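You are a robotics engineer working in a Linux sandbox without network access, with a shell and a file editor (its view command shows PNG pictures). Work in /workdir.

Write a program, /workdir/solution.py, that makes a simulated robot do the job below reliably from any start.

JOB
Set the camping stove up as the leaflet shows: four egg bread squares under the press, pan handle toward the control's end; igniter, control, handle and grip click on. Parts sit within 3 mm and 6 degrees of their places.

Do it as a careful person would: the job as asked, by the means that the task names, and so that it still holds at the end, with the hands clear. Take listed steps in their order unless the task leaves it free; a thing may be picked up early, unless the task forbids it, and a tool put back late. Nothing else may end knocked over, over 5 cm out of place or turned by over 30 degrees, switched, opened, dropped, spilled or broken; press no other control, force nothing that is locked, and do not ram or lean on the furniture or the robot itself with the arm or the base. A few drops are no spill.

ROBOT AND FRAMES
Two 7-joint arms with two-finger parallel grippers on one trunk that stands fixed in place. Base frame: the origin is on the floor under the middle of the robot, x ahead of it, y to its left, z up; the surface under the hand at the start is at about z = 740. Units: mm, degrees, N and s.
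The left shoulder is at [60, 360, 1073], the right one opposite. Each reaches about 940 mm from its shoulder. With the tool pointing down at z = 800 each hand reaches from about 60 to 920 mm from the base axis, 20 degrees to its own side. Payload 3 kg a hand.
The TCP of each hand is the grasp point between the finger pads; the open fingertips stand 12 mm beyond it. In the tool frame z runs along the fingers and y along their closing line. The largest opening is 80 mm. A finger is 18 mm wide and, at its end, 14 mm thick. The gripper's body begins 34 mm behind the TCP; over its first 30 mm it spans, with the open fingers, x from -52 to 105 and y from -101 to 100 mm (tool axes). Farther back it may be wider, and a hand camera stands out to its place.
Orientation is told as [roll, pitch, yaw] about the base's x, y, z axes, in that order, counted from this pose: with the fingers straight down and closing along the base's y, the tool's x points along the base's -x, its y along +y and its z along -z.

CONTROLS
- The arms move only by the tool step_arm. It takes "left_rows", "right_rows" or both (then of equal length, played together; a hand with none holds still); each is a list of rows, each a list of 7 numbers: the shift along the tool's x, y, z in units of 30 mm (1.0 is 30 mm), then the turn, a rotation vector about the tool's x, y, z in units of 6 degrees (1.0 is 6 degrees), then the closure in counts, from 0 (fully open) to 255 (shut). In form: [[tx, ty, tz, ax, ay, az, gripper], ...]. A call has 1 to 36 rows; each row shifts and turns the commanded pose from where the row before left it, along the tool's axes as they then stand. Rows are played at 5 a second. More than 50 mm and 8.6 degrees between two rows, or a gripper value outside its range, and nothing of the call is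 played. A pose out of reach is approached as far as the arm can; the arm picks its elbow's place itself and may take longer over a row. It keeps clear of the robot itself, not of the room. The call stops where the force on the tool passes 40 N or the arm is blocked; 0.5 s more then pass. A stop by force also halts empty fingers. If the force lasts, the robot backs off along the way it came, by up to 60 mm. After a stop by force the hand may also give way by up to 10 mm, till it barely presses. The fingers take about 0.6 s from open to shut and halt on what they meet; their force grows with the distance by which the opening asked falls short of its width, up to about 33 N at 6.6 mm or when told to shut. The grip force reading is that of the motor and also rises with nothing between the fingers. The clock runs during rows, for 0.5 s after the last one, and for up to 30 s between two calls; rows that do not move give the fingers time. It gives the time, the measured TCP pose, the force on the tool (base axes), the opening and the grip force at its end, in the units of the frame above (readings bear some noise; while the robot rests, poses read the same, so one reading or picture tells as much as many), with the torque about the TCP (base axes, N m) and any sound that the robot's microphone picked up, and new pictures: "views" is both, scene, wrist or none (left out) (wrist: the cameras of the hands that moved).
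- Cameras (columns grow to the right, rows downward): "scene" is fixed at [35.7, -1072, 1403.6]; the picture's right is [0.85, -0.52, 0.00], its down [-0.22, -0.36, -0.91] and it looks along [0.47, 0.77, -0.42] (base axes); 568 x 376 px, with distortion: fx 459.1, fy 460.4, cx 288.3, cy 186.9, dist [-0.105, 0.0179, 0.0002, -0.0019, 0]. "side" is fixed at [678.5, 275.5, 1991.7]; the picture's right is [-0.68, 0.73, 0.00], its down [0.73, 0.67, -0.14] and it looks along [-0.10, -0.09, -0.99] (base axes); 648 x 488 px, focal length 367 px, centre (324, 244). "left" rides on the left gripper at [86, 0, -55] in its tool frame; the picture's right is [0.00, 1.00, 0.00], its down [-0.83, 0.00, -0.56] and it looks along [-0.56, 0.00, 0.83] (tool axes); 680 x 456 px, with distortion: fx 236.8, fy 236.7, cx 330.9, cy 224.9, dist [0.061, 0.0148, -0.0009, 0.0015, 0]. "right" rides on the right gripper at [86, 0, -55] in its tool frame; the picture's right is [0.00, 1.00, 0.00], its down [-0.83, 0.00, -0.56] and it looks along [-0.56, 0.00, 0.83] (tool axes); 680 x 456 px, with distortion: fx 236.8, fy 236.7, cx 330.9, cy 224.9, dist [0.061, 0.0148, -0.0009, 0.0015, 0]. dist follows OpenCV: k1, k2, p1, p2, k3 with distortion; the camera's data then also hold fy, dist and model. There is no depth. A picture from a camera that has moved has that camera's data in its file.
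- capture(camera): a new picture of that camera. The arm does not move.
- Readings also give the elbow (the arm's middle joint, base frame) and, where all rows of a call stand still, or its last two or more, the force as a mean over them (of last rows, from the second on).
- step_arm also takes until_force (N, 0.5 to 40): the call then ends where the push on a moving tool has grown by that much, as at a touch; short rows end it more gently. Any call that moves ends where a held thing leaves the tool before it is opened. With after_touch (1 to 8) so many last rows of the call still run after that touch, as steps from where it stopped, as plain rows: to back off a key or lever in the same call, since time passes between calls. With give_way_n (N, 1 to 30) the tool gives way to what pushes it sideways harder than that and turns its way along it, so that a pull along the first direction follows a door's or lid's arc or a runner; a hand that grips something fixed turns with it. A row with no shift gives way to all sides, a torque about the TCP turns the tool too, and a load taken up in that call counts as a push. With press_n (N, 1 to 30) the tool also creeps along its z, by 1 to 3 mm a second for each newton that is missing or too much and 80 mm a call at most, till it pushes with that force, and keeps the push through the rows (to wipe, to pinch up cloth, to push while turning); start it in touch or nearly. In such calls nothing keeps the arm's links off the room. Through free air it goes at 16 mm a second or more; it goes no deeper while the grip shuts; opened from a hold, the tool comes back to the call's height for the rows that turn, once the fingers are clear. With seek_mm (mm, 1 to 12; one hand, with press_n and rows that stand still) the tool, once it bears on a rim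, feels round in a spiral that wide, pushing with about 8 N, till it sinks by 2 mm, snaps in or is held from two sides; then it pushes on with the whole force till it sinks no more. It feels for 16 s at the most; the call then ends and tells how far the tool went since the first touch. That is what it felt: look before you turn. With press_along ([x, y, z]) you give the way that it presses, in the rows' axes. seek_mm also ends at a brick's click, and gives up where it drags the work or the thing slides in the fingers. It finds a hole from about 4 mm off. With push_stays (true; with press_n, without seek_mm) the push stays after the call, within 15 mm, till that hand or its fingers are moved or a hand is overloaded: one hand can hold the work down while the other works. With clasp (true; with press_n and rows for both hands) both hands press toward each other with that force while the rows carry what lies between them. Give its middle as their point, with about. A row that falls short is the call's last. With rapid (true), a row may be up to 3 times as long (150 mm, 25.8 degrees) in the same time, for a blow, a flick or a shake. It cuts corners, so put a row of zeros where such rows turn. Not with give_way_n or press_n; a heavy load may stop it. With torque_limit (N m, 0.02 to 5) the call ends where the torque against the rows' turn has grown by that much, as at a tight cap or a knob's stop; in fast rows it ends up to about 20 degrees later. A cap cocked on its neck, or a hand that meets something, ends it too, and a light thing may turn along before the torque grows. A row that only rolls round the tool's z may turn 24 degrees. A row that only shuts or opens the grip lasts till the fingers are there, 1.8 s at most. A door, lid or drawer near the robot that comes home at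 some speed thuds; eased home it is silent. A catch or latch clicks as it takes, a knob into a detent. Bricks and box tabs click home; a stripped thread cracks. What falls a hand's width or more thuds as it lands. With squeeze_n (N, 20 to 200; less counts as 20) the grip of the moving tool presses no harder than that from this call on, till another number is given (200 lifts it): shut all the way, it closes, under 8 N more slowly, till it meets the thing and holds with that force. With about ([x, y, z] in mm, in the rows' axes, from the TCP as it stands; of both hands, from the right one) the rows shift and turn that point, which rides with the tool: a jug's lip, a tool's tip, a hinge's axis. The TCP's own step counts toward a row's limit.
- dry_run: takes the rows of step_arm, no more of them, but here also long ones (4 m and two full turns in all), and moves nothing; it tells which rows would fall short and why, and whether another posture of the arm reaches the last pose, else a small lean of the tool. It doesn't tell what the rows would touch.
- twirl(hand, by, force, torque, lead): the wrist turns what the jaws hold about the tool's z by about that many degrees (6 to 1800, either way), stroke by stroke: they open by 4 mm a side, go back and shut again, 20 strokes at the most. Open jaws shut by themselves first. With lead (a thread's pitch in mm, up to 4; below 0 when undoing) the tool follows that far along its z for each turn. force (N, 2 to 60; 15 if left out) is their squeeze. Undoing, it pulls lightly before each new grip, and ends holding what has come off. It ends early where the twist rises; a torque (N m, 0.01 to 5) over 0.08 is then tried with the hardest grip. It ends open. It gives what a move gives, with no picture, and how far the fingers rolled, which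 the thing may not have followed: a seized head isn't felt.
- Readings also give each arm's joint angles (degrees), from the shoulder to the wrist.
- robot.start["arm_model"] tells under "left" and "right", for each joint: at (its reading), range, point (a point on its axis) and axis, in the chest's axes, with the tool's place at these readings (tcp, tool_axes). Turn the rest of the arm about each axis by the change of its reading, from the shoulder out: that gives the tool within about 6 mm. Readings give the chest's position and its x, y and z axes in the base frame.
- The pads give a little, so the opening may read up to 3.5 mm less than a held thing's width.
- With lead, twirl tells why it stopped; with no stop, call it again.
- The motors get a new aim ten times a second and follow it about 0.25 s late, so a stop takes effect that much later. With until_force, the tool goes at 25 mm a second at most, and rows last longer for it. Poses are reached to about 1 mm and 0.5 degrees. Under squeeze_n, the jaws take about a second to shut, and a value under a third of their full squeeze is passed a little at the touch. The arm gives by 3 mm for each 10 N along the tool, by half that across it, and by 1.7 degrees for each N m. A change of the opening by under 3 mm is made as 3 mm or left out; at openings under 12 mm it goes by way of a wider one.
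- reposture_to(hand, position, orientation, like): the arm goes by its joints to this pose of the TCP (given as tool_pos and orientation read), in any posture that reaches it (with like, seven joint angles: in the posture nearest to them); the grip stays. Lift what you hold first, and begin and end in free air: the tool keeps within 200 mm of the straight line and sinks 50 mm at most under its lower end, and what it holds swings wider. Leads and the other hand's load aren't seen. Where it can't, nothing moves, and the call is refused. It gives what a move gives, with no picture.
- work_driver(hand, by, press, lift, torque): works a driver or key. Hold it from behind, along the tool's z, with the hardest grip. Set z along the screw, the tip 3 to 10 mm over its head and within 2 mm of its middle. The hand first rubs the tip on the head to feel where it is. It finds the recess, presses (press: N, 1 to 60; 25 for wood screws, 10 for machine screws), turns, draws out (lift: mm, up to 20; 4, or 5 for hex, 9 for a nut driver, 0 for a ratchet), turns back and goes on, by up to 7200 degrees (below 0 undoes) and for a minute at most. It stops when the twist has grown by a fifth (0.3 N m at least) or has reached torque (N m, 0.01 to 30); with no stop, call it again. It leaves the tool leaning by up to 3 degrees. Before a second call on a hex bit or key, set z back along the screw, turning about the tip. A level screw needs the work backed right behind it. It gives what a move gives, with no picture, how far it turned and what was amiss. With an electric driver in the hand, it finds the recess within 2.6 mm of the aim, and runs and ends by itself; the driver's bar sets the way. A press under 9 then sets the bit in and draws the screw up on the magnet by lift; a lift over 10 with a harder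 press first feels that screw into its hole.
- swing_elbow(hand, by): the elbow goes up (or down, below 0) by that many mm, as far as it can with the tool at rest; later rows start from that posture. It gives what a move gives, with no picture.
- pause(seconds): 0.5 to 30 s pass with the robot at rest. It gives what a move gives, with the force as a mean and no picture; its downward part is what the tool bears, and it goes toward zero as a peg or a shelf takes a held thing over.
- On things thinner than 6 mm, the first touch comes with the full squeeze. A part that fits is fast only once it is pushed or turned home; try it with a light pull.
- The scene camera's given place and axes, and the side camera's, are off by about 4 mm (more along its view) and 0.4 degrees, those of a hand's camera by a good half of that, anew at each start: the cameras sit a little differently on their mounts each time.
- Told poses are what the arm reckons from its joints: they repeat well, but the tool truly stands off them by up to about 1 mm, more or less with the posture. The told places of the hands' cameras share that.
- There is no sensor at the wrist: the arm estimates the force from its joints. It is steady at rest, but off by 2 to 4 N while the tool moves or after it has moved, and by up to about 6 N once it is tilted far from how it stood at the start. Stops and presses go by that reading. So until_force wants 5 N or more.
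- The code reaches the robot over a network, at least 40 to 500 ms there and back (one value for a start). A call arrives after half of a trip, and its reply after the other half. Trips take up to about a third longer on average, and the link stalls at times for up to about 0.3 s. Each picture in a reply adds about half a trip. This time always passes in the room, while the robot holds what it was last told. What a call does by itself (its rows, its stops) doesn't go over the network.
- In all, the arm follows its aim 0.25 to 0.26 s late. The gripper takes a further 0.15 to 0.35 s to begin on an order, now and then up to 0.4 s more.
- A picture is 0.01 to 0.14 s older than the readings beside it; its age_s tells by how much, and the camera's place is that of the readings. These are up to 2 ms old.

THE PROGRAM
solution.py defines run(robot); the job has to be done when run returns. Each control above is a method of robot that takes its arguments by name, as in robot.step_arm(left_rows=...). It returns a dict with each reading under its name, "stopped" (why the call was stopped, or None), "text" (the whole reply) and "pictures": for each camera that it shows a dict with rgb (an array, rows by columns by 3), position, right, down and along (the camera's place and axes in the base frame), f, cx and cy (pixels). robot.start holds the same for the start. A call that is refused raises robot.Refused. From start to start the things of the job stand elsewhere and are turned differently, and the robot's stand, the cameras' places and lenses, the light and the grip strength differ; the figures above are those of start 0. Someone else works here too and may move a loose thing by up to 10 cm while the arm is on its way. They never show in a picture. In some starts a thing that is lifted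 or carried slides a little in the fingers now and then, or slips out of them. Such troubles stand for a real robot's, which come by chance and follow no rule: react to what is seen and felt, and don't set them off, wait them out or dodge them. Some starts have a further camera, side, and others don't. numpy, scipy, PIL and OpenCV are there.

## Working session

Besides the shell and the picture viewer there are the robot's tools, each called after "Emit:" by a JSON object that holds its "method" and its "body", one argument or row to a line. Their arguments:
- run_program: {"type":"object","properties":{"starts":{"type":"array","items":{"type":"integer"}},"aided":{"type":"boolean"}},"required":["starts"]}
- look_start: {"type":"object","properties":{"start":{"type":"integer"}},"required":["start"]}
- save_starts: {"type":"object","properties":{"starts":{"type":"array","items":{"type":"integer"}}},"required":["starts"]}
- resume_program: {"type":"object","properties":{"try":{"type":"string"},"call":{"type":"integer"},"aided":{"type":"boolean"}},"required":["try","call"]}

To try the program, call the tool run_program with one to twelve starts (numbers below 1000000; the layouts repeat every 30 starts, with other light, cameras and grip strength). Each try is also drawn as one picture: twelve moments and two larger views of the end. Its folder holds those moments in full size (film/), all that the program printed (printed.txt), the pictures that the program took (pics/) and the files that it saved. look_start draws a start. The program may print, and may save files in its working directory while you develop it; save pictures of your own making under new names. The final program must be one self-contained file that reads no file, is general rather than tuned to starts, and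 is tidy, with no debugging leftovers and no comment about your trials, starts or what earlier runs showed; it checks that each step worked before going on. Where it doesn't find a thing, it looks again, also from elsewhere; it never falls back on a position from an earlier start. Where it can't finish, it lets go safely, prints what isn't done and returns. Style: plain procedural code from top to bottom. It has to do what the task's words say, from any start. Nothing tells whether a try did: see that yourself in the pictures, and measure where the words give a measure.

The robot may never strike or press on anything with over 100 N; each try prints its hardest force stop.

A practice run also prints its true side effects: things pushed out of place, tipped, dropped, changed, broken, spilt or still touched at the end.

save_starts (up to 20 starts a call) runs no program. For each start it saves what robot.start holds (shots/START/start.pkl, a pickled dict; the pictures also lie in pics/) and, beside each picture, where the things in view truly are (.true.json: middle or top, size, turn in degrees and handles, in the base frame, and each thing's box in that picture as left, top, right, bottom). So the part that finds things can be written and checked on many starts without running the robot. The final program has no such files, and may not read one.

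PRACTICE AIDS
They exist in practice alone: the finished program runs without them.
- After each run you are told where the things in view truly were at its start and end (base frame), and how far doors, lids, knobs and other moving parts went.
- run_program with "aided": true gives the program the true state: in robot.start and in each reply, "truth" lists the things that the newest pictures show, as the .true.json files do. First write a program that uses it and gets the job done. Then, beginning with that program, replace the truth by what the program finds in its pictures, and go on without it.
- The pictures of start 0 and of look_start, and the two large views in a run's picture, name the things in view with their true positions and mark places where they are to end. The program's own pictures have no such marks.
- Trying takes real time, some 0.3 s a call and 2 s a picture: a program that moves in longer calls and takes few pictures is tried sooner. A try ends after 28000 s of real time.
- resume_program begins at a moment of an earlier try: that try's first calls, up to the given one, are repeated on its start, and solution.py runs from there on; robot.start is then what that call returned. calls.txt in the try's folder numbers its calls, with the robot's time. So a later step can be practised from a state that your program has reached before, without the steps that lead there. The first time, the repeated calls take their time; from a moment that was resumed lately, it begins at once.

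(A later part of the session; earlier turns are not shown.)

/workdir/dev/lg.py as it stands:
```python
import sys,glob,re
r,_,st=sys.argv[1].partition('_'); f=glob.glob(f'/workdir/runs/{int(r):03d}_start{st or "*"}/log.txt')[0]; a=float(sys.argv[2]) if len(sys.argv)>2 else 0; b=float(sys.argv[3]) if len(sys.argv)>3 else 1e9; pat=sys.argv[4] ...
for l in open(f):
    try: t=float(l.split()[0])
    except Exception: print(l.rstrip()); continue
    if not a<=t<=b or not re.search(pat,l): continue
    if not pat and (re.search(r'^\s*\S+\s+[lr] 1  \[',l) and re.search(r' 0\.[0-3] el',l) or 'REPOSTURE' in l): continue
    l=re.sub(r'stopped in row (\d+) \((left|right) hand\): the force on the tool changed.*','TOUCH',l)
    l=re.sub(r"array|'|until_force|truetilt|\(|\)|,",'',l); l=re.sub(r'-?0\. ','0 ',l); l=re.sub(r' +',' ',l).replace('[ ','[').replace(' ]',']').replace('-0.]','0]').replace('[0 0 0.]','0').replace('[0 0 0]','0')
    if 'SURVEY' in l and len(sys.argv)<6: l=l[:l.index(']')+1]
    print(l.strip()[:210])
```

Emit:
{"method": "run_program", "body": {
  "starts": [18,19,38,35],
  "aided": true
}}

```text
start 18: the program ran to its end; ended at 1293 s after 619 calls; force stops 0; side effects: none; picture: runs/042_start18/film.png
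truly, at the start (base frame, mm): camping stove middle [560.0, 17.0, 778.0], turned -5.0 degrees; drip bowl middle [659.0, 420.0, 747.0], turned -84.0 degrees; burner base middle [671.0, -147.0, 751.0], turned 73.0 degrees; flame ring middle [593.0, -246.0, 745.0], turned 82.0 degrees; flame cover middle [714.0, -247.0, 747.0], turned 76.0 degrees; pot stand middle [915.0, 477.0, 763.0], turned 148.0 degrees; griddle pan middle [598.0, 226.0, 756.0], turned -2.0 degrees; egg bread square middle [749.0, 180.0, 749.0], turned 30.0 degrees; egg bread square middle [738.0, 36.0, 749.0], turned -92.0 degrees; egg bread square middle [793.0, -89.0, 749.0], turned 179.0 degrees; egg bread square middle [831.0, -214.0, 749.0], turned 130.0 degrees; bread press middle [919.0, 268.0, 757.0], turned -153.0 degrees; igniter middle [394.0, -167.0, 747.0], turned -88.0 degrees; gas control middle [816.0, -3.0, 750.0], turned 77.0 degrees; griddle handle middle [503.0, -124.0, 748.0], turned -177.0 degrees; press grip middle [824.0, -307.0, 753.0], turned -159.0 degrees
truly, at the end (base frame, mm): camping stove middle [560.0, 17.0, 778.0], turned -5.0 degrees; drip bowl middle [530.0, 13.0, 805.0], turned -118.0 degrees; burner base middle [530.0, 13.0, 813.0], turned -23.0 degrees; pot stand middle [529.0, 13.0, 824.0], turned -94.0 degrees; griddle pan middle [546.0, 12.0, 864.0], turned -5.0 degrees; egg bread square middle [491.0, -21.0, 861.0], turned -4.0 degrees; egg bread square middle [565.0, -27.0, 861.0], turned 85.0 degrees; egg bread square middle [496.0, 54.0, 861.0], turned 175.0 degrees; bread press middle [529.0, 13.0, 887.0], turned -94.0 degrees; igniter middle [526.0, -27.0, 814.0], turned -93.0 degrees; gas control middle [643.0, -52.0, 809.0], turned -5.0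 degrees; griddle handle middle [681.0, 1.0, 878.0], turned -5.0 degrees; press grip middle [529.0, 13.0, 905.0], turned -163.0 degrees
control: it did not go into its place
press: it is no longer in the hand
The stove is set up.
TRUE MISFIT bowl 0.6, base 0.6, ring 1.4, cover 2.4, stand 0.6/1, pan 0.8/0, bread 0.3/-0, bread 1.7/0, bread 0.9/0, press 0.6/1, igniter 0.2, control 0.9/0, handle 1.7/0, grip 0.6

start 19: the program ran to its end; ended at 1017 s after 593 calls; force stops 0; side effects: none; picture: runs/042_start19/film.png
truly, at the start (base frame, mm): camping stove middle [619.0, 67.0, 778.0], turned -87.0 degrees; drip bowl middle [538.0, 516.0, 747.0], turned -144.0 degrees; burner base middle [578.0, -194.0, 751.0], turned -89.0 degrees; flame ring middle [865.0, -268.0, 745.0], turned 5.0 degrees; flame cover middle [477.0, -154.0, 747.0], turned 164.0 degrees; pot stand middle [880.0, 510.0, 763.0], turned -33.0 degrees; griddle pan middle [571.0, 290.0, 756.0], turned -2.0 degrees; egg bread square middle [775.0, 177.0, 749.0], turned -72.0 degrees; egg bread square middle [584.0, -113.0, 749.0], turned 6.0 degrees; egg bread square middle [755.0, -266.0, 749.0], turned -80.0 degrees; egg bread square middle [691.0, -121.0, 749.0], turned -29.0 degrees; bread press middle [764.0, 308.0, 757.0], turned -93.0 degrees; igniter middle [500.0, -247.0, 747.0], turned -142.0 degrees; gas control middle [792.0, -58.0, 750.0], turned 142.0 degrees; griddle handle middle [430.0, 84.0, 748.0], turned 108.0 degrees; press grip middle [668.0, -235.0, 753.0], turned -157.0 degrees
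truly, at the end (base frame, mm): camping stove middle [619.0, 67.0, 778.0], turned -87.0 degrees; drip bowl middle [611.0, 97.0, 805.0], turned 159.0 degrees; burner base middle [611.0, 97.0, 813.0], turned -132.0 degrees; flame ring middle [611.0, 96.0, 825.0], turned 67.0 degrees; pot stand middle [611.0, 96.0, 824.0], turned 93.0 degrees; griddle pan middle [612.0, 80.0, 864.0], turned -87.0 degrees; egg bread square middle [576.0, 59.0, 861.0], turned 3.0 degrees; egg bread square middle [572.0, 131.0, 861.0], turned -177.0 degrees; egg bread square middle [650.0, 60.0, 861.0], turned 3.0 degrees; bread press middle [611.0, 97.0, 887.0], turned -87.0 degrees; igniter middle [570.0, 94.0, 814.0], turned 7.0 degrees; gas control middle [561.0, -24.0, 809.0], turned -85.0 degrees; griddle handle middle [620.0, -55.0, 878.0], turned -87.0 degrees; press grip middle [611.0, 97.0, 905.0], turned 161.0 degrees; white hen egg middle [575.0, -447.0, 775.0], turned -90.0 degrees; brown hen egg middle [575.0, -535.0, 775.0], turned -90.0 degrees
control: it is no longer where it was
The stove is set up.
TRUE MISFIT bowl 0.7, base 0.7, ring 0.8, cover 0.8, stand 0.8/0, pan 0.7/0, bread 2.2/0, bread 1.5/0, bread 1.6/-0, bread 1.0/0, press 0.7/0, igniter 0.7, control 0.7/2, handle 1.7/0, grip 0.7

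start 38: the program ran to its end; ended at 1107 s after 586 calls; force stops 0; side effects: none; picture: runs/042_start38/film.png
truly, at the start (base frame, mm): camping stove middle [649.0, 73.0, 778.0], turned -87.0 degrees; drip bowl middle [566.0, 535.0, 747.0], turned -7.0 degrees; burner base middle [459.0, -1.0, 751.0], turned -93.0 degrees; flame ring middle [660.0, -236.0, 745.0], turned 0.0 degrees; flame cover middle [562.0, -195.0, 747.0], turned -60.0 degrees; pot stand middle [857.0, 526.0, 763.0], turned -82.0 degrees; griddle pan middle [642.0, 312.0, 756.0], turned -6.0 degrees; egg bread square middle [803.0, 186.0, 749.0], turned -79.0 degrees; egg bread square middle [809.0, 106.0, 749.0], turned -90.0 degrees; egg bread square middle [804.0, -26.0, 749.0], turned -100.0 degrees; egg bread square middle [844.0, -294.0, 749.0], turned 23.0 degrees; bread press middle [848.0, 326.0, 757.0], turned -72.0 degrees; igniter middle [646.0, -176.0, 747.0], turned 159.0 degrees; gas control middle [773.0, -176.0, 750.0], turned -105.0 degrees; griddle handle middle [357.0, -43.0, 748.0], turned 117.0 degrees; press grip middle [699.0, -308.0, 753.0], turned -149.0 degrees
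truly, at the end (base frame, mm): camping stove middle [649.0, 73.0, 778.0], turned -87.0 degrees; drip bowl middle [640.0, 102.0, 805.0], turned -64.0 degrees; burner base middle [641.0, 103.0, 813.0], turned -149.0 degrees; flame ring middle [641.0, 102.0, 825.0], turned 63.0 degrees; pot stand middle [641.0, 101.0, 824.0], turned 2.0 degrees; griddle pan middle [642.0, 85.0, 864.0], turned -87.0 degrees; egg bread square middle [604.0, 63.0, 861.0], turned 3.0 degrees; egg bread square middle [680.0, 67.0, 861.0], turned 93.0 degrees; egg bread square middle [601.0, 137.0, 861.0], turned 93.0 degrees; bread press middle [639.0, 102.0, 887.0], turned -177.0 degrees; igniter middle [600.0, 100.0, 814.0], turned 14.0 degrees; gas control middle [591.0, -18.0, 809.0], turned -87.0 degrees; griddle handle middle [650.0, -50.0, 878.0], turned -85.0 degrees; press grip middle [639.0, 102.0, 905.0], turned 124.0 degrees; white hen egg middle [575.0, -447.0, 775.0], turned -90.0 degrees; brown hen egg middle [575.0, -535.0, 775.0], turned -90.0 degrees
press: it is no longer where it was
press: it did not follow the fingers
The stove is set up.
TRUE MISFIT bowl 0.7, base 0.7, ring 0.8, cover 0.8, stand 1.7/-1, pan 1.3/0, bread 0.9/0, bread 0.0/0, bread 1.2/0, bread 2.3/0, press 1.6/-0, igniter 0.7, control 0.7/0, handle 1.4/2, grip 1.6

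start 35: the program ran to its end; ended at 938 s after 511 calls; force stops 0; side effects: none; picture: runs/042_start35/film.png
truly, at the start (base frame, mm): camping stove middle [525.0, 59.0, 778.0], turned 166.0 degrees; drip bowl middle [639.0, 565.0, 747.0], turned -160.0 degrees; burner base middle [498.0, -122.0, 751.0], turned -162.0 degrees; flame ring middle [690.0, -232.0, 745.0], turned 76.0 degrees; flame cover middle [861.0, -281.0, 747.0], turned 91.0 degrees; pot stand middle [906.0, 537.0, 763.0], turned -5.0 degrees; griddle pan middle [645.0, 323.0, 756.0], turned -15.0 degrees; egg bread square middle [725.0, 137.0, 749.0], turned 13.0 degrees; egg bread square middle [802.0, 136.0, 749.0], turned -89.0 degrees; egg bread square middle [810.0, 11.0, 749.0], turned -83.0 degrees; egg bread square middle [729.0, 37.0, 749.0], turned -76.0 degrees; bread press middle [858.0, 356.0, 757.0], turned -100.0 degrees; igniter middle [756.0, -49.0, 747.0], turned 13.0 degrees; gas control middle [865.0, -199.0, 750.0], turned 8.0 degrees; griddle handle middle [738.0, -123.0, 748.0], turned 162.0 degrees; press grip middle [518.0, -203.0, 753.0], turned -106.0 degrees
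truly, at the end (base frame, mm): camping stove middle [524.0, 59.0, 778.0], turned 166.0 degrees; drip bowl middle [556.0, 58.0, 805.0], turned -176.0 degrees; burner base middle [555.0, 58.0, 813.0], turned -146.0 degrees; flame ring middle [555.0, 58.0, 825.0], turned 91.0 degrees; flame cover middle [556.0, 58.0, 833.0], turned -13.0 degrees; pot stand middle [555.0, 57.0, 824.0], turned 78.0 degrees; griddle pan middle [539.0, 63.0, 864.0], turned 166.0 degrees; egg bread square middle [511.0, 31.0, 861.0], turned 76.0 degrees; egg bread square middle [582.0, 13.0, 861.0], turned -104.0 degrees; bread press middle [556.0, 59.0, 887.0], turned 76.0 degrees; gas control middle [454.0, 140.0, 809.0], turned 167.0 degrees; griddle handle middle [408.0, 95.0, 878.0], turned 166.0 degrees; press grip middle [556.0, 59.0, 905.0], turned -121.0 degrees; white hen egg middle [575.0, -447.0, 775.0], turned -90.0 degrees; brown hen egg middle [575.0, -535.0, 775.0], turned -90.0 degrees; white hen egg middle [635.0, -447.0, 775.0], turned -90.0 degrees
igniter: it is no longer where it was
The stove is set up.
TRUE MISFIT bowl 1.3, base 0.6, ring 0.6, cover 1.3, stand 1.5/2, pan 0.5/0, bread 1.8/0, bread 0.4/0, bread 1.8/0, bread 0.2/0, press 1.3/0, igniter 0.6, control 0.6/1, handle 0.3/0, grip 1.3
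```

```bash
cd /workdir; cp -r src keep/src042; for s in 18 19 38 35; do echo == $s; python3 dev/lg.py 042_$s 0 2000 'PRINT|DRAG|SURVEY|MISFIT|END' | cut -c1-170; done
```

```text
== 18
42.0 SURVEY missing []
188.6 PRINT control: it did not go into its place
255.2 SURVEY missing []
470.5 MISFIT bowl 0.1 -0.1 0.0
522.9 MISFIT base -0.0 -0.1 0.0
556.2 MISFIT ring 0.3 0.5 0.0
588.1 MISFIT cover 0.3 1.6 0.0
649.0 MISFIT stand -1.3 -0.2 1.1
688.2 MISFIT pan 0.1 2.2 0.0
729.8 MISFIT pan 0.1 0.4 0.1
846.7 MISFIT pan 0.2 0.0 0.0
898.1 MISFIT bread 1 1.2 3.7 0.1
910.6 MISFIT bread 1 1.2 0.1 0.6
963.9 MISFIT bread 2 4.3 0.7 -0.3
976.8 MISFIT bread 2 0.0 0.1 -0.3
1012.3 MISFIT bread 3 0.2 4.3 -0.4
1024.9 MISFIT bread 3 0.0 0.3 0.1
1058.3 MISFIT bread 4 -4.6 -0.4 -0.5
1071.4 MISFIT bread 4 -1.0 0.2 0.1
1074.6 MISFIT pan 0.3 -0.3 -0.1
1112.5 PRINT press: it is no longer in the hand
1161.6 SURVEY missing []
1217.0 MISFIT press 0.3 0.0 0.5
1281.0 MISFIT press -0.7 0.8 0.4
1291.7 PRINT The stove is set up.
1291.7 END real 1560 cpu 81
1291.7 PRINT TRUE MISFIT bowl 0.6 base 0.6 ring 1.4 cover 2.4 stand 0.6/1 pan 0.8/0 bread 0.3/-0 bread 1.7/0 bread 0.9/0 press 0.6/1 igniter 0.2 control 0.9/0 handle 1.7/
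== 19
30.0 SURVEY missing []
163.3 PRINT control: it is no longer where it was
207.4 SURVEY missing []
404.7 MISFIT bowl -0.2 0.8 0.0
442.7 MISFIT base -0.3 0.3 0.0
469.8 MISFIT ring -0.3 0.4 0.0
495.3 MISFIT cover 0.1 0.5 0.0
545.0 MISFIT stand 0.2 0.1 0.1
575.7 MISFIT pan 0.8 0.2 0.3
659.7 MISFIT pan -0.2 0.8 0.2
695.8 MISFIT bread 1 4.7 1.2 0.4
706.3 MISFIT bread 1 0.5 1.3 0.3
719.1 MISFIT bread 1 0.2 0.0 0.1
762.4 MISFIT bread 2 5.5 -1.6 -0.0
772.9 MISFIT bread 2 0.6 -1.5 0.3
786.5 MISFIT bread 2 0.9 -0.0 -0.5
824.4 MISFIT bread 3 -0.6 4.6 -0.4
834.5 MISFIT bread 3 -0.6 0.5 -0.2
886.0 MISFIT bread 4 -5.5 -1.3 0.3
896.7 MISFIT bread 4 -0.6 -1.2 0.7
909.4 MISFIT bread 4 -0.2 0.8 -0.8
914.4 MISFIT pan -1.2 1.3 0.2
953.8 MISFIT press -0.2 -0.2 -0.4
1008.4 MISFIT press -1.2 -0.1 -0.4
1017.1 PRINT The stove is set up.
1017.1 END real 1322 cpu 72
1017.1 PRINT TRUE MISFIT bowl 0.7 base 0.7 ring 0.8 cover 0.8 stand 0.8/0 pan 0.7/0 bread 2.2/0 bread 1.5/0 bread 1.6/-0 bread 1.0/0 press 0.7/0 igniter 0.7 control 0.7/2
== 38
33.6 SURVEY missing []
292.0 MISFIT bowl 0.2 -0.2 0.0
330.7 MISFIT base -0.1 0.1 0.0
359.6 MISFIT ring 0.5 0.6 0.0
387.6 MISFIT cover 0.2 0.5 0.0
436.1 MISFIT stand 0.4 0.7 0.2
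470.4 MISFIT pan -1.3 0.2 -0.0
583.3 MISFIT pan -1.5 2.4 0.5
619.8 MISFIT pan 0.7 0.7 0.3
650.5 MISFIT bread 1 5.2 0.9 -0.1
662.0 MISFIT bread 1 0.5 0.5 0.1
711.6 MISFIT bread 2 4.3 0.4 0.2
722.4 MISFIT bread 2 1.0 0.2 0.1
769.5 MISFIT bread 3 -1.7 3.0 -0.3
780.1 MISFIT bread 3 -1.7 -0.6 -0.5
793.5 MISFIT bread 3 -0.8 -0.7 -0.1
826.8 MISFIT bread 4 -3.8 -1.4 0.2
837.9 MISFIT bread 4 0.1 -1.6 -0.3
851.4 MISFIT bread 4 -0.2 -0.0 -0.4
856.8 MISFIT pan 1.6 0.1 0.1
867.9 PRINT press: it is no longer where it was
908.6 SURVEY missing []
908.6 DRAG press left [926. 323.7 780.9 -1. -24. -96.] [-78.5 -15.6 0]
952.6 PRINT press: it did not follow the fingers
990.6 SURVEY missing []
1044.1 MISFIT press 0.5 -0.1 -0.3
1095.2 MISFIT press 0.6 -0.4 -0.4
1106.7 PRINT The stove is set up.
1106.7 END real 1452 cpu 63
1106.7 PRINT TRUE MISFIT bowl 0.7 base 0.7 ring 0.8 cover 0.8 stand 1.7/-1 pan 1.3/0 bread 0.9/0 bread 0.0/0 bread 1.2/0 bread 2.3/0 press 1.6/-0 igniter 0.7 control 0.7/
== 35
32.1 SURVEY missing []
101.1 PRINT igniter: it is no longer where it was
141.1 SURVEY missing []
332.1 MISFIT bowl -0.3 -0.6 0.0
364.5 MISFIT base 1.2 0.3 0.0
403.1 MISFIT ring 0.3 0.2 0.0
439.7 MISFIT cover -1.1 -0.3 0.0
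493.9 MISFIT stand 0.3 1.8 2.6
532.2 MISFIT pan -1.4 0.2 0.7
611.5 MISFIT pan -0.9 1.5 0.3
643.8 MISFIT pan -0.1 -1.1 0.1
681.9 MISFIT bread 1 0.8 4.4 -0.6
693.5 MISFIT bread 1 0.9 -0.5 -0.0
723.2 MISFIT bread 2 0.5 -3.6 -0.2
734.3 MISFIT bread 2 0.6 -0.5 -0.2
762.4 MISFIT bread 3 -0.8 4.5 0.4
773.6 MISFIT bread 3 -0.2 -0.3 1.0
812.8 MISFIT bread 4 -0.5 -4.5 -0.3
823.8 MISFIT bread 4 -0.6 -0.3 -0.0
829.2 MISFIT pan -0.2 -0.6 -0.0
876.8 MISFIT press 0.0 0.4 -0.0
927.9 MISFIT press 0.2 0.6 -0.2
937.0 PRINT The stove is set up.
937.0 END real 1180 cpu 61
937.0 PRINT TRUE MISFIT bowl 1.3 base 0.6 ring 0.6 cover 1.3 stand 1.5/2 pan 0.5/0 bread 1.8/0 bread 0.4/0 bread 1.8/0 bread 0.2/0 press 1.3/0 igniter 0.6 control 0.6/1 h
```

View /workdir/runs/042_start18/film.png

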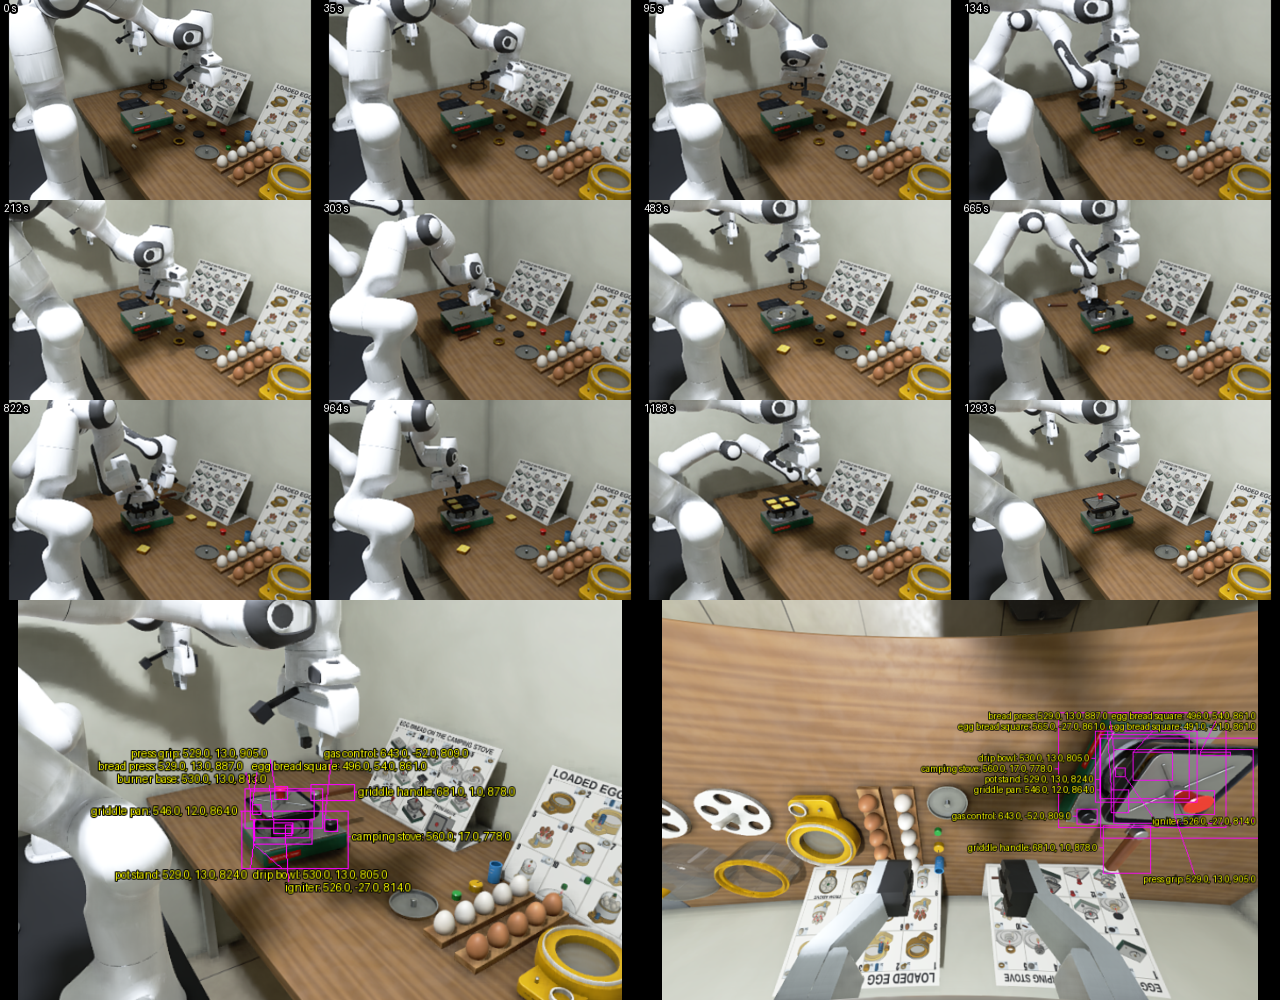

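```bash
cd /workdir; cat src/a_shapes.py src/b_look.py
```

```text
"""Sets up the camping stove as its leaflet shows.

The hand cameras find the parts by colour and measure them by their edges. Each grip
and each path is checked against a height map of the table before the arm moves, and
each part is measured again once it is in its place. Units: mm, degrees, N.
"""
import contextlib
import itertools

import cv2
import numpy as np
from numpy.linalg import inv as inverse
from scipy.spatial import KDTree
from scipy.spatial.transform import Rotation

SIDE = {'left': 1, 'right': -1}
DOWN = np.diag([-1.0, 1.0, -1.0])
UP = np.array([0.0, 0.0, 1.0])
LENS = np.array([86.0, 0.0, -55.0])
TABLE = 740.0

# All that the program has learnt about the robot and the room.
W = {}


# ---------------------------------------------------------------- poses

def vec(*values):
    return np.array(values, float)


def unit(v):
    return v / (np.linalg.norm(v, axis=-1, keepdims=True) + 1e-9)


def turn(rotvec):
    return Rotation.from_rotvec(np.radians(np.asarray(rotvec, float))).as_matrix()


def spin(angle):
    return turn([0, 0, angle])


def wrap(angle, period=360.0):
    return (angle + period / 2) % period - period / 2


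def pose(p=(0, 0, 0), R=np.eye(3)):
    T = np.eye(4)
    T[:3, :3], T[:3, 3] = R, p
    return T


def flat(x, y, z, yaw=0.0):
    return pose((x, y, z), spin(yaw))


def moved(T, shift):
    return pose(T[:3, 3] + shift, T[:3, :3])


def carry(T, points):
    return points @ T[:3, :3].T + T[:3, 3]


def heading(v):
    return np.degrees(np.arctan2(v[1], v[0]))


def tilt(T):
    return np.degrees(np.arccos(np.clip(T[2, 2], -1, 1)))


def apart(A, B):
    return np.linalg.norm(A[:2, 3] - B[:2, 3])


def attitude(yaw=0.0, pitch=0.0, roll=0.0):
    """Tool axes. The camera looks toward yaw, and a positive pitch lifts it."""
    return spin(yaw) @ turn([roll, pitch, 0]) @ DOWN


# ---------------------------------------------------------------- shapes of the parts

def block(a, b, r, z0, z1, x=0.0, y=0.0, yaw=0.0, wall=np.inf, flare=0.0, bead=0.0, tone=None, edges='t'):
    """A prism with half sizes a and b and corner radius r, narrower by flare at its foot.

    edges names the outlines that show well: top, bottom, inner top, inner underside and sides.
    bead is the radius to which the top edges are rounded; they then show only against what lies behind.
    """
    return dict(a=a, b=b, r=r, z0=z0, z1=z1, at=flat(x, y, 0, yaw), wall=wall, flare=flare, bead=bead,
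                tone=tone, edges=edges)


def disc(r, z0, z1, **more):
    return block(r, r, r, z0, z1, **more)


def radial(r0, r1, width, z0, z1, yaw, **more):
    x, y, _ = spin(yaw) @ vec((r0 + r1) / 2, 0, 0)
    return block((r1 - r0) / 2, width / 2, 0.5, z0, z1, x, y, yaw, **more)


DIAGONALS = (45, 135, 225, 315)
SHAPES = {
    'stove': [block(117.9, 87.6, 1, 54, 57.5, tone='grey'), block(120, 90, 5, 0, 54, edges=''),
              disc(49.1, 57.5, 62, x=-30), disc(7.9, 62, 74.3, x=-30, tone='brass', edges='ts'),
              disc(3.3, 58, 69.5, x=88, y=-55, edges='ts'), disc(3, 62, 74, x=-30, y=-40, edges=''),
              block(5, 8, 1, 20, 34, x=60, y=97, edges='')],
    'pan': [block(79.3, 79.3, 16, 0, 27, wall=2.3, flare=4, bead=0.9, edges=''),
            block(80.15, 80.15, 16, 25, 25.7, wall=3, bead=0.1),
            block(75, 75, 10, 0, 3.6, tone='dark', edges=''),
            block(16.5, 11, 0.5, 19.5, 23, x=96.5, tone='grey'), disc(3.3, 23, 33, x=100, edges='')],
    'bowl': [disc(80, 0, 15, wall=3, flare=2.4), disc(77, 0, 2.8, wall=24.6, tone='grey', edges='i')],
    'press': [block(66, 66, 10, 0, 5.3, tone='grey'), disc(11.3, 5.3, 21, edges='ts'), disc(3.3, 21, 34, edges='')],
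    'stand': [disc(73.6, 0, 5.4, wall=6.8, tone='dark', edges='tbiu')]
    + [radial(35, 73, 4.7, 36, 47, a, tone='dark', edges='tb') for a in DIAGONALS]
    + [radial(65, 73, 4.7, 6, 36, a, edges='') for a in DIAGONALS],
    'bread': [block(24.1, 24.1, 6, 0, 17.4, tone='yellow')],
    'grip': [disc(17, 20.5, 24, tone='red'), disc(15.1, 24, 26, flare=-1.9), disc(11.7, 0, 20.5, edges='bs')],
    'ring': [disc(28, 0, 11.2, wall=10.7, tone='brass', edges='tis')],
    'base': [disc(27, 0, 18.2, wall=18.7, tone='grey', edges='ts'), disc(16.4, 18.2, 23.2, wall=8.2, edges='ti')],
    'cover': [disc(27.9, 5.3, 14, bead=1.6, tone='dark', edges='tbs'), disc(16, 0, 5.3, edges='')],
    'control': [disc(17, 0, 17.8, tone='dark', edges='tbs'), disc(15, 17.8, 20, flare=-2)],
    'handle': [disc(12, 0, 15.2, tone='grey'), block(51.5, 11, 3, 1, 13.8, x=63.5, tone='brown')],
    'igniter': [disc(7, 0, 22, wall=3.8, tone='grey', edges='tbus'), disc(5.05, 22, 24.1, flare=-1.95),
                disc(0.95, 24.1, 30, edges='s')],
}

# After how many degrees a part looks the same again; 0 for a round one.
PERIOD = dict(stove=360, pan=360, bowl=0, press=90, stand=90, bread=90, grip=0, ring=0, cover=0,
              base=0, control=0, handle=360, igniter=0)

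# How the parts rest that can lie on their side.
LYING = dict(igniter=pose((-12, 0, 7), turn([0, 90, 0])), grip=pose((-16, 0, 11.4), turn([0, 76, 0])),
             control=pose((-10, 0, 17), turn([0, 90, 0])), handle=pose((0, 7.5, 11.6), turn([90, 0, 0])))

# For the parts that a fall can turn over: circles (radius, height) at which an edge speaks for that (1)
# or against it (-1), and the least evidence that counts.
TELLTALES = dict(control=([(3.2, 0, 1)], 0.28), base=([], 0.05), ring=([(17.3, 2, 1), (17.3, -1, -1)], 0),
                 cover=([(16, 0, 1)], 0.1), handle=([(3.6, 0, 1)], 0.2), grip=([(3.4, 0, 1)], 0.2))


def kind(name):
    return name.split()[0]


def beyond(s, q):
    """How far points in a prism's own axes lie outside its top outline."""
    dx, dy = np.abs(q[..., 0]) - s['a'] + s['r'], np.abs(q[..., 1]) - s['b'] + s['r']
    return np.hypot(np.maximum(dx, 0), np.maximum(dy, 0)) + np.minimum(np.maximum(dx, dy), 0) - s['r']


def inside(name, points, skin=0.0):
    """Which points in the part's frame lie within skin of its material."""
    hit = np.zeros(points.shape[:-1], bool)
    for s in SHAPES[kind(name)]:
        q = carry(inverse(s['at']), points)
        d = beyond(s, q) + s['flare'] * (s['z1'] - q[..., 2]) / (s['z1'] - s['z0'])
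        top = s['z1'] - s['bead'] + skin
        hit |= (d < skin) & (d > -s['wall'] - skin) & (q[..., 2] > s['z0'] - skin) & (q[..., 2] < top)
    return hit


def loop(s, z, inset, step):
    """Points and tangents round a prism, inset from its top outline."""
    r = max(s['r'] - inset, 0.1)
    a, b = s['a'] - s['r'], s['b'] - s['r']
    points, tangents = [], []
    for k, (u, v) in enumerate([(a, b), (b, a)] * 2):
        length = 2 * v + np.pi * r / 2
        n = max(round(length / step), 1)
        t = (np.arange(n) + 0.5) * length / n
        angle = np.maximum(t - 2 * v, 0) / r
        R = s['at'][:3, :3] @ spin(90 * k)
        points.append(np.c_[u + r * np.cos(angle), np.minimum(t - v, v) + r * np.sin(angle), 0 * t + z] @ R.T)
        tangents.append(np.c_[-np.sin(angle), np.cos(angle), 0 * t] @ R.T)
    return np.vstack(points) + s['at'][:3, 3], np.vstack(tangents)


def radius(name):
    return max(np.linalg.norm(s['at'][:2, 3]) + np.hypot(s['a'] - s['r'], s['b'] - s['r']) + s['r']
               for s in SHAPES[kind(name)])


def height(name):
    return max(s['z1'] for s in SHAPES[kind(name)])


def upturned(name):
    """How a part rests upside down."""
    return pose(height(name) * UP, turn([180, 0, 0]))


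def lies(T):
    return 45 < tilt(T) < 135


def outline(name, eye, on_side):
    """Points and tangents on the part's edges, in its frame, as seen from eye."""
    step = 1.5 + radius(name) / 22
    lines = []
    for s in SHAPES[kind(name)]:
        edges = s['edges']
        if eye[2] < -0.5 * np.linalg.norm(eye):
            edges += 'bu' if np.isfinite(s['wall']) else 'b'
        if on_side and name == 'handle':
            edges += 'bs' if s['r'] == s['a'] else 'b'
        for edge, z, inset, bead in (('t', s['z1'], 0, s['bead']), ('b', s['z0'], s['flare'], 0),
                                     ('i', s['z1'], s['wall'], -s['bead']), ('u', s['z0'], s['wall'], 0)):
            if edge in edges:
                points, tangents = loop(s, z - abs(bead), inset + bead, step)
                across = unit(np.cross(tangents, eye - points))
                sharp = np.sign(bead) * across[:, 2] > -0.2
                lines.append(((points + bead * across)[sharp], tangents[sharp]))
        towards = eye - s['at'][:3, 3]
        if 's' in edges and np.hypot(*towards[:2]) > 1.5 * s['r']:
            z = np.arange(s['z0'] + 1.5, s['z1'] - 1, min(step, 2.5))
            for side in (-1, 1):
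                angle = heading(towards) + side * np.degrees(np.arccos(s['r'] / np.hypot(*towards[:2])))
                slant = UP + spin(angle) @ vec(s['flare'] / (s['z1'] - s['z0']), 0, 0)
                top = s['at'][:3, 3] + spin(angle) @ vec(s['r'], 0, s['z1'])
                lines.append((top + (z - s['z1'])[:, None] * slant, np.tile(slant, (len(z), 1))))
    return np.vstack([p for p, _ in lines]), np.vstack([t for _, t in lines])


def hull(name, step=4.0):
    """Points all over the part's outside, in its frame."""
    points = []
    for s in SHAPES[kind(name)]:
        for f in np.linspace(0, 1, int((s['z1'] - s['z0']) / step) + 2):
            points.append(loop(s, s['z1'] + f * (s['z0'] - s['z1']), f * s['flare'], step)[0])
    return np.vstack(points)


# ---------------------------------------------------------------- pictures

# Edges of a finger as the hand camera sees them: tool x, y outward from the pad's face, z.
FINGER_EDGES = np.array([
    [(8.97, 14.17, 9.17), (8.28, -0.23, 9.25)], [(9.06, 9.16, 8.58), (8.87, 9.4, -6.26)],
    [(8.8, 7.68, -6.75), (-8.41, 7.86, -6.34)], [(-8.41, 7.86, -6.34), (-8.75, 0.5, -5.66)],
    [(8.97, 14.17, 9.17), (8.77, 14.42, -6.59)], [(8.78, 16.07, -6.8), (10.45, 25.13, -22.98)],
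    [(10.45, 25.13, -22.98), (10.18, 25.36, -29.11)], [(-8.41, 7.86, -6.34), (-10.35, 16.22, -20.71)],
    [(10.07, 11.74, -23.18), (10.61, 11.29, -31.45)], [(10.22, 16.51, -23.2), (10.07, 11.74, -23.18)]])
FINGER_SHIFT = vec(0.3, 0.0, 0.0)

# The boxes that hold a finger: x, y outward from the pad's face, z.
FINGER_BOXES = [((-9, 9), (0, 14.4), (-7, 12)), ((-10.5, 10.5), (7, 20), (-15, -7)),
                ((-10.5, 10.5), (11, 26), (-34, -15))]


def project(view, points):
    """Pixels of points; those behind the lens or far to its side land outside the picture."""
    q = (points - view['at'][:3, 3]) @ view['at'][:3, :3]
    depth = np.maximum(q[..., 2], 1e-3)
    x, y = np.clip(q[..., 0] / depth, -3, 3), np.clip(q[..., 1] / depth, -3, 3)
    k1, k2, p1, p2 = view['dist'][:4]
    r2 = x * x + y * y
    k = 1 + r2 * (k1 + k2 * r2)
    return np.stack([view['f'] * (x * k + 2 * p1 * x * y + p2 * (r2 + 2 * x * x)) + view['cx'],
                     view['fy'] * (y * k + p1 * (r2 + 2 * y * y) + 2 * p2 * x * y) + view['cy']], -1)


def sample(image, pixels, smooth=cv2.INTER_LINEAR):
    shape = pixels.shape[:-1]
    grid = np.ascontiguousarray(pixels, np.float32).reshape(-1, shape[-1], 2)
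    return cv2.remap(image, grid, None, smooth).reshape(shape + image.shape[2:])


def finger_corners(gap, side):
    return [np.array([(x, side * (gap / 2 + y), z) for x, y, z in itertools.product(*box)])
            for box in FINGER_BOXES]


def make_view(picture, hand, at_tool, gap):
    """A hand camera's picture with its true place and a mask of what the fingers leave free."""
    view = {key: picture[key] for key in ('f', 'fy', 'cx', 'cy', 'dist')}
    view.update(at=at_tool @ W['lens'][hand], tool=at_tool, hand=hand, rgb=picture['rgb'], slopes={})
    view['soft'] = cv2.GaussianBlur(picture['rgb'].astype(np.float32), (0, 0), 0.6) + 25
    view['frame'] = np.zeros(picture['rgb'].shape[:2], np.float32)
    view['frame'][4:-20, 4:-4] = 1
    view['free'] = view['frame'].copy()
    for side in (-1, 1):
        for corners in finger_corners(gap, side):
            rim = cv2.convexHull(project(view, carry(at_tool, corners)).round().astype(np.int32))
            cv2.fillConvexPoly(view['free'], rim, 0)
    view['free'] = cv2.erode(view['free'], np.ones((7, 7)))
    return view


def slopes(view, blur):
    """The products of the colour gradients, from which an edge of any direction can be read."""
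    if blur not in view['slopes']:
        soft = np.log(cv2.GaussianBlur(view['soft'], (0, 0), blur))
        gx, gy = (cv2.Sobel(soft, -1, *order) * (blur + 0.5) / 8 for order in ((1, 0), (0, 1)))
        view['slopes'][blur] = np.dstack([(gx * gx).sum(2), (gx * gy).sum(2), (gy * gy).sum(2)])
    return view['slopes'][blur]


def hidden(points, eye, things):
    """Which points the things, given as (name, pose), hide from eye."""
    hit = np.zeros(len(points), bool)
    for name, T in things:
        starts, rays = carry(inverse(T), points), unit((eye - points) @ T[:3, :3])
        layers = np.unique([(s['z0'] + 0.4, s['z1'] - 0.4) for s in SHAPES[kind(name)]])
        lengths = np.c_[np.tile(np.geomspace(1.2, 110, 26), (len(points), 1)),
                        np.clip((layers - starts[:, 2:]) / (rays[:, 2:] + 1e-9), 1.2, 200)]
        local = starts[:, None] + lengths[..., None] * rays[:, None]
        near = (np.abs(local[..., :2]).max(-1) < radius(name)) & (local[..., 2] < height(name))
        solid = np.zeros(near.shape, bool)
        solid[near] = inside(name, local[near], -0.25)
        hit |= solid.any(1)
    return hit


def in_sight(view, points):
    pixels = project(view, points)[None]
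    ahead_of_fingers = carry(inverse(view['tool']), points)[:, 0] > 11
    return np.where(ahead_of_fingers, sample(view['frame'], pixels)[0], sample(view['free'], pixels)[0]) > 0.9


def visible_edges(name, T, view, others=()):
    eye = view['at'][:3, 3]
    points, tangents = outline(name, carry(inverse(T), eye), lies(T))
    points, tangents = carry(T, points), tangents @ T[:3, :3].T
    shown = in_sight(view, points)
    shown[shown] = ~hidden(points[shown], eye, [(name, T), *others])
    return points[shown], tangents[shown]


# ---------------------------------------------------------------- fitting a shape to edges

def nudges(steps, pivot):
    """Rigid motions from rows of shifts and turns in the pivot's axes."""
    D = np.tile(np.eye(4), (len(steps), 1, 1))
    D[:, :3, :3], D[:, :3, 3] = turn(steps[:, 3:]), steps[:, :3]
    return pivot @ D @ inverse(pivot)


def trace(view, edges, D):
    """Pixels and unit normals of the edge points under each of the motions D."""
    points, tangents = edges
    R = D[:, :3, :3].transpose(0, 2, 1)
    placed = points @ R + D[:, None, :3, 3]
    pixels = project(view, placed)
    along = project(view, placed + 0.3 * tangents @ R) - pixels
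    along /= np.linalg.norm(along, axis=-1, keepdims=True) + 1e-9
    return pixels, along[..., ::-1] * [-1, 1]


def edge_strength(view, edges, D, blur):
    """For each motion and point, from 0 to 1, how well the picture has an edge of that direction."""
    pixels, n = trace(view, edges, D)
    xx, xy, yy = np.moveaxis(sample(slopes(view, blur), pixels), -1, 0)
    across = np.maximum(xx * n[..., 0] ** 2 + 2 * xy * n[..., 0] * n[..., 1] + yy * n[..., 1] ** 2, 0)
    across, along = np.sqrt(across), np.sqrt(np.maximum(xx + yy - across, 0))
    return np.maximum(across - 2 * along, 0) / (across + 0.06)


def nearest_edges(view, pixels, normals, reach):
    """How far along its normal the strongest edge near each pixel lies, and whether there is one."""
    steps = np.arange(-reach - 1, reach + 1.01, 0.5)
    profile = sample(view['soft'], pixels[:, None] + steps[:, None] * normals[:, None], cv2.INTER_CUBIC)
    slope = np.linalg.norm(profile[:, 2:] - profile[:, :-2], axis=2)
    best = 1 + np.argmax(slope[:, 1:-1], 1)
    a, b, c = (slope[np.arange(len(best)), best + k] for k in (-1, 0, 1))
    fraction = np.clip(0.5 * (a - c) / np.minimum(a - 2 * b + c, -1e-6), -1, 1)
    return steps[best + 1] + 0.5 * fraction, (b >= a) & (b >= c) & (b > 0.03 * profile.mean((1, 2)))


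def search_edges(pairs, pivot, span, tries):
    """The motion within span that lays the edges best on the pictures, found from coarse to fine."""
    rng = np.random.default_rng(0)
    pairs = [(view, (p[::len(p) // 50 + 1], t[::len(p) // 50 + 1])) for view, (p, t) in pairs]
    scales = [view['f'] / np.linalg.norm(p.mean(0) - view['at'][:3, 3]) for view, (p, _) in pairs]
    lever = np.radians(max(np.linalg.norm(p - pivot[:3, 3], axis=1).max() for _, (p, _) in pairs))
    extent = span * np.repeat([1, lever], 3)
    pitch = max((np.prod(np.maximum(2 * extent, 1)[span > 0]) / tries) ** (1 / np.count_nonzero(span)), 0.5)
    steps = rng.uniform(-1, 1, (tries, 6)) * span
    steps[0] = 0
    for _ in range(4):
        score = 0
        for (view, edges), scale in zip(pairs, scales):
            blur = float(np.clip(2 ** np.round(np.log2(0.5 * pitch * scale)), 1, 4))
            score = score + edge_strength(view, edges, nudges(steps, pivot), blur).sum(1)
        leaders = steps[np.argsort(-score)[:12]]
        spread = np.minimum(span / 2, 0.6 * pitch / np.repeat([1, lever], 3))
        steps = np.vstack([leaders, np.repeat(leaders, 20, 0) + rng.normal(size=(240, 6)) * spread])
        steps = np.clip(steps, -span, span)
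        pitch *= 0.55
    return leaders[0]


def polish_edges(pairs, pivot, span, step):
    """Least squares from step on, to a fraction of a pixel. A step of span weighs as much as one pixel's miss."""
    free = np.flatnonzero(span)
    step = step.copy()
    for reach in (2.5, 2, 1.5, 1.5, 1.5):
        D = nudges(np.vstack([step, step + 1e-3 * np.eye(6)[free]]), pivot)
        H, g = np.diag(1 / span[free] ** 2), -step[free] / span[free] ** 2
        for view, edges in pairs:
            pixels, normals = trace(view, edges, D)
            miss, found = nearest_edges(view, pixels[0], normals[0], reach)
            J = ((pixels[1:] - pixels[0]) * normals[0]).sum(-1) / 1e-3
            weight = found / (1 + (miss / (0.4 * reach)) ** 2)
            H, g = H + (J * weight) @ J.T, g + (J * weight) @ miss
        step[free] += np.linalg.solve(H, g)
    return step


def fit(name, T, views, span, pivot=None, others=(), tries=500):
    """The pose near T that fits the views best, and the share of its edges that they confirm.

    span limits the shifts and turns along the axes of pivot, by default the room's at the part.
    """
    pivot = pose(T[:3, 3]) if pivot is None else pivot
    span = np.array(span, float)
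    D = np.eye(4)[None]
    for coarse in (True, False):
        edges = [visible_edges(name, D[0] @ T, view, others) for view in views]
        pairs = [(view, (carry(inverse(D[0]), points), tangents @ D[0, :3, :3]))
                 for view, (points, tangents) in zip(views, edges) if len(points) >= 12]
        if not pairs:
            return T, 0.0
        step = search_edges(pairs, pivot, span, tries) if coarse else polish_edges(pairs, pivot, span / 4, step)
        D = nudges(step[None], pivot)
    return D[0] @ T, float(np.concatenate([edge_strength(view, edges, D, 1.0)[0] for view, edges in pairs]).mean())


def calibrate(hand, picture, at_tool, gap):
    """Finds how the hand camera really sits on its mount, from where it sees the fingers."""
    W['lens'][hand] = inverse(at_tool) @ pose(picture['position'],
                                              np.c_[picture['right'], picture['down'], picture['along']])
    view = make_view(picture, hand, at_tool, gap)
    ends = np.vstack([(FINGER_EDGES + FINGER_SHIFT + [0, gap / 2, 0]) * [1, side, 1] for side in (-1, 1)])
    along = ends[:, 1] - ends[:, 0]
    points = ends[:, :1] + np.linspace(0.15, 0.85, 8)[:, None] * along[:, None]
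    tangents = np.repeat(along / np.linalg.norm(along, axis=1, keepdims=True), 8, 0)
    pairs = [(view, (carry(at_tool, points.reshape(-1, 3)), tangents @ at_tool[:3, :3].T))]
    step = search_edges(pairs, view['at'], vec(6, 6, 12, 0, 0, 0), 8000)
    step = polish_edges(pairs, view['at'], vec(6, 6, 12, 0.4, 0.4, 0.4), step)
    W['lens'][hand] = W['lens'][hand] @ inverse(nudges(step[None], np.eye(4))[0])
```

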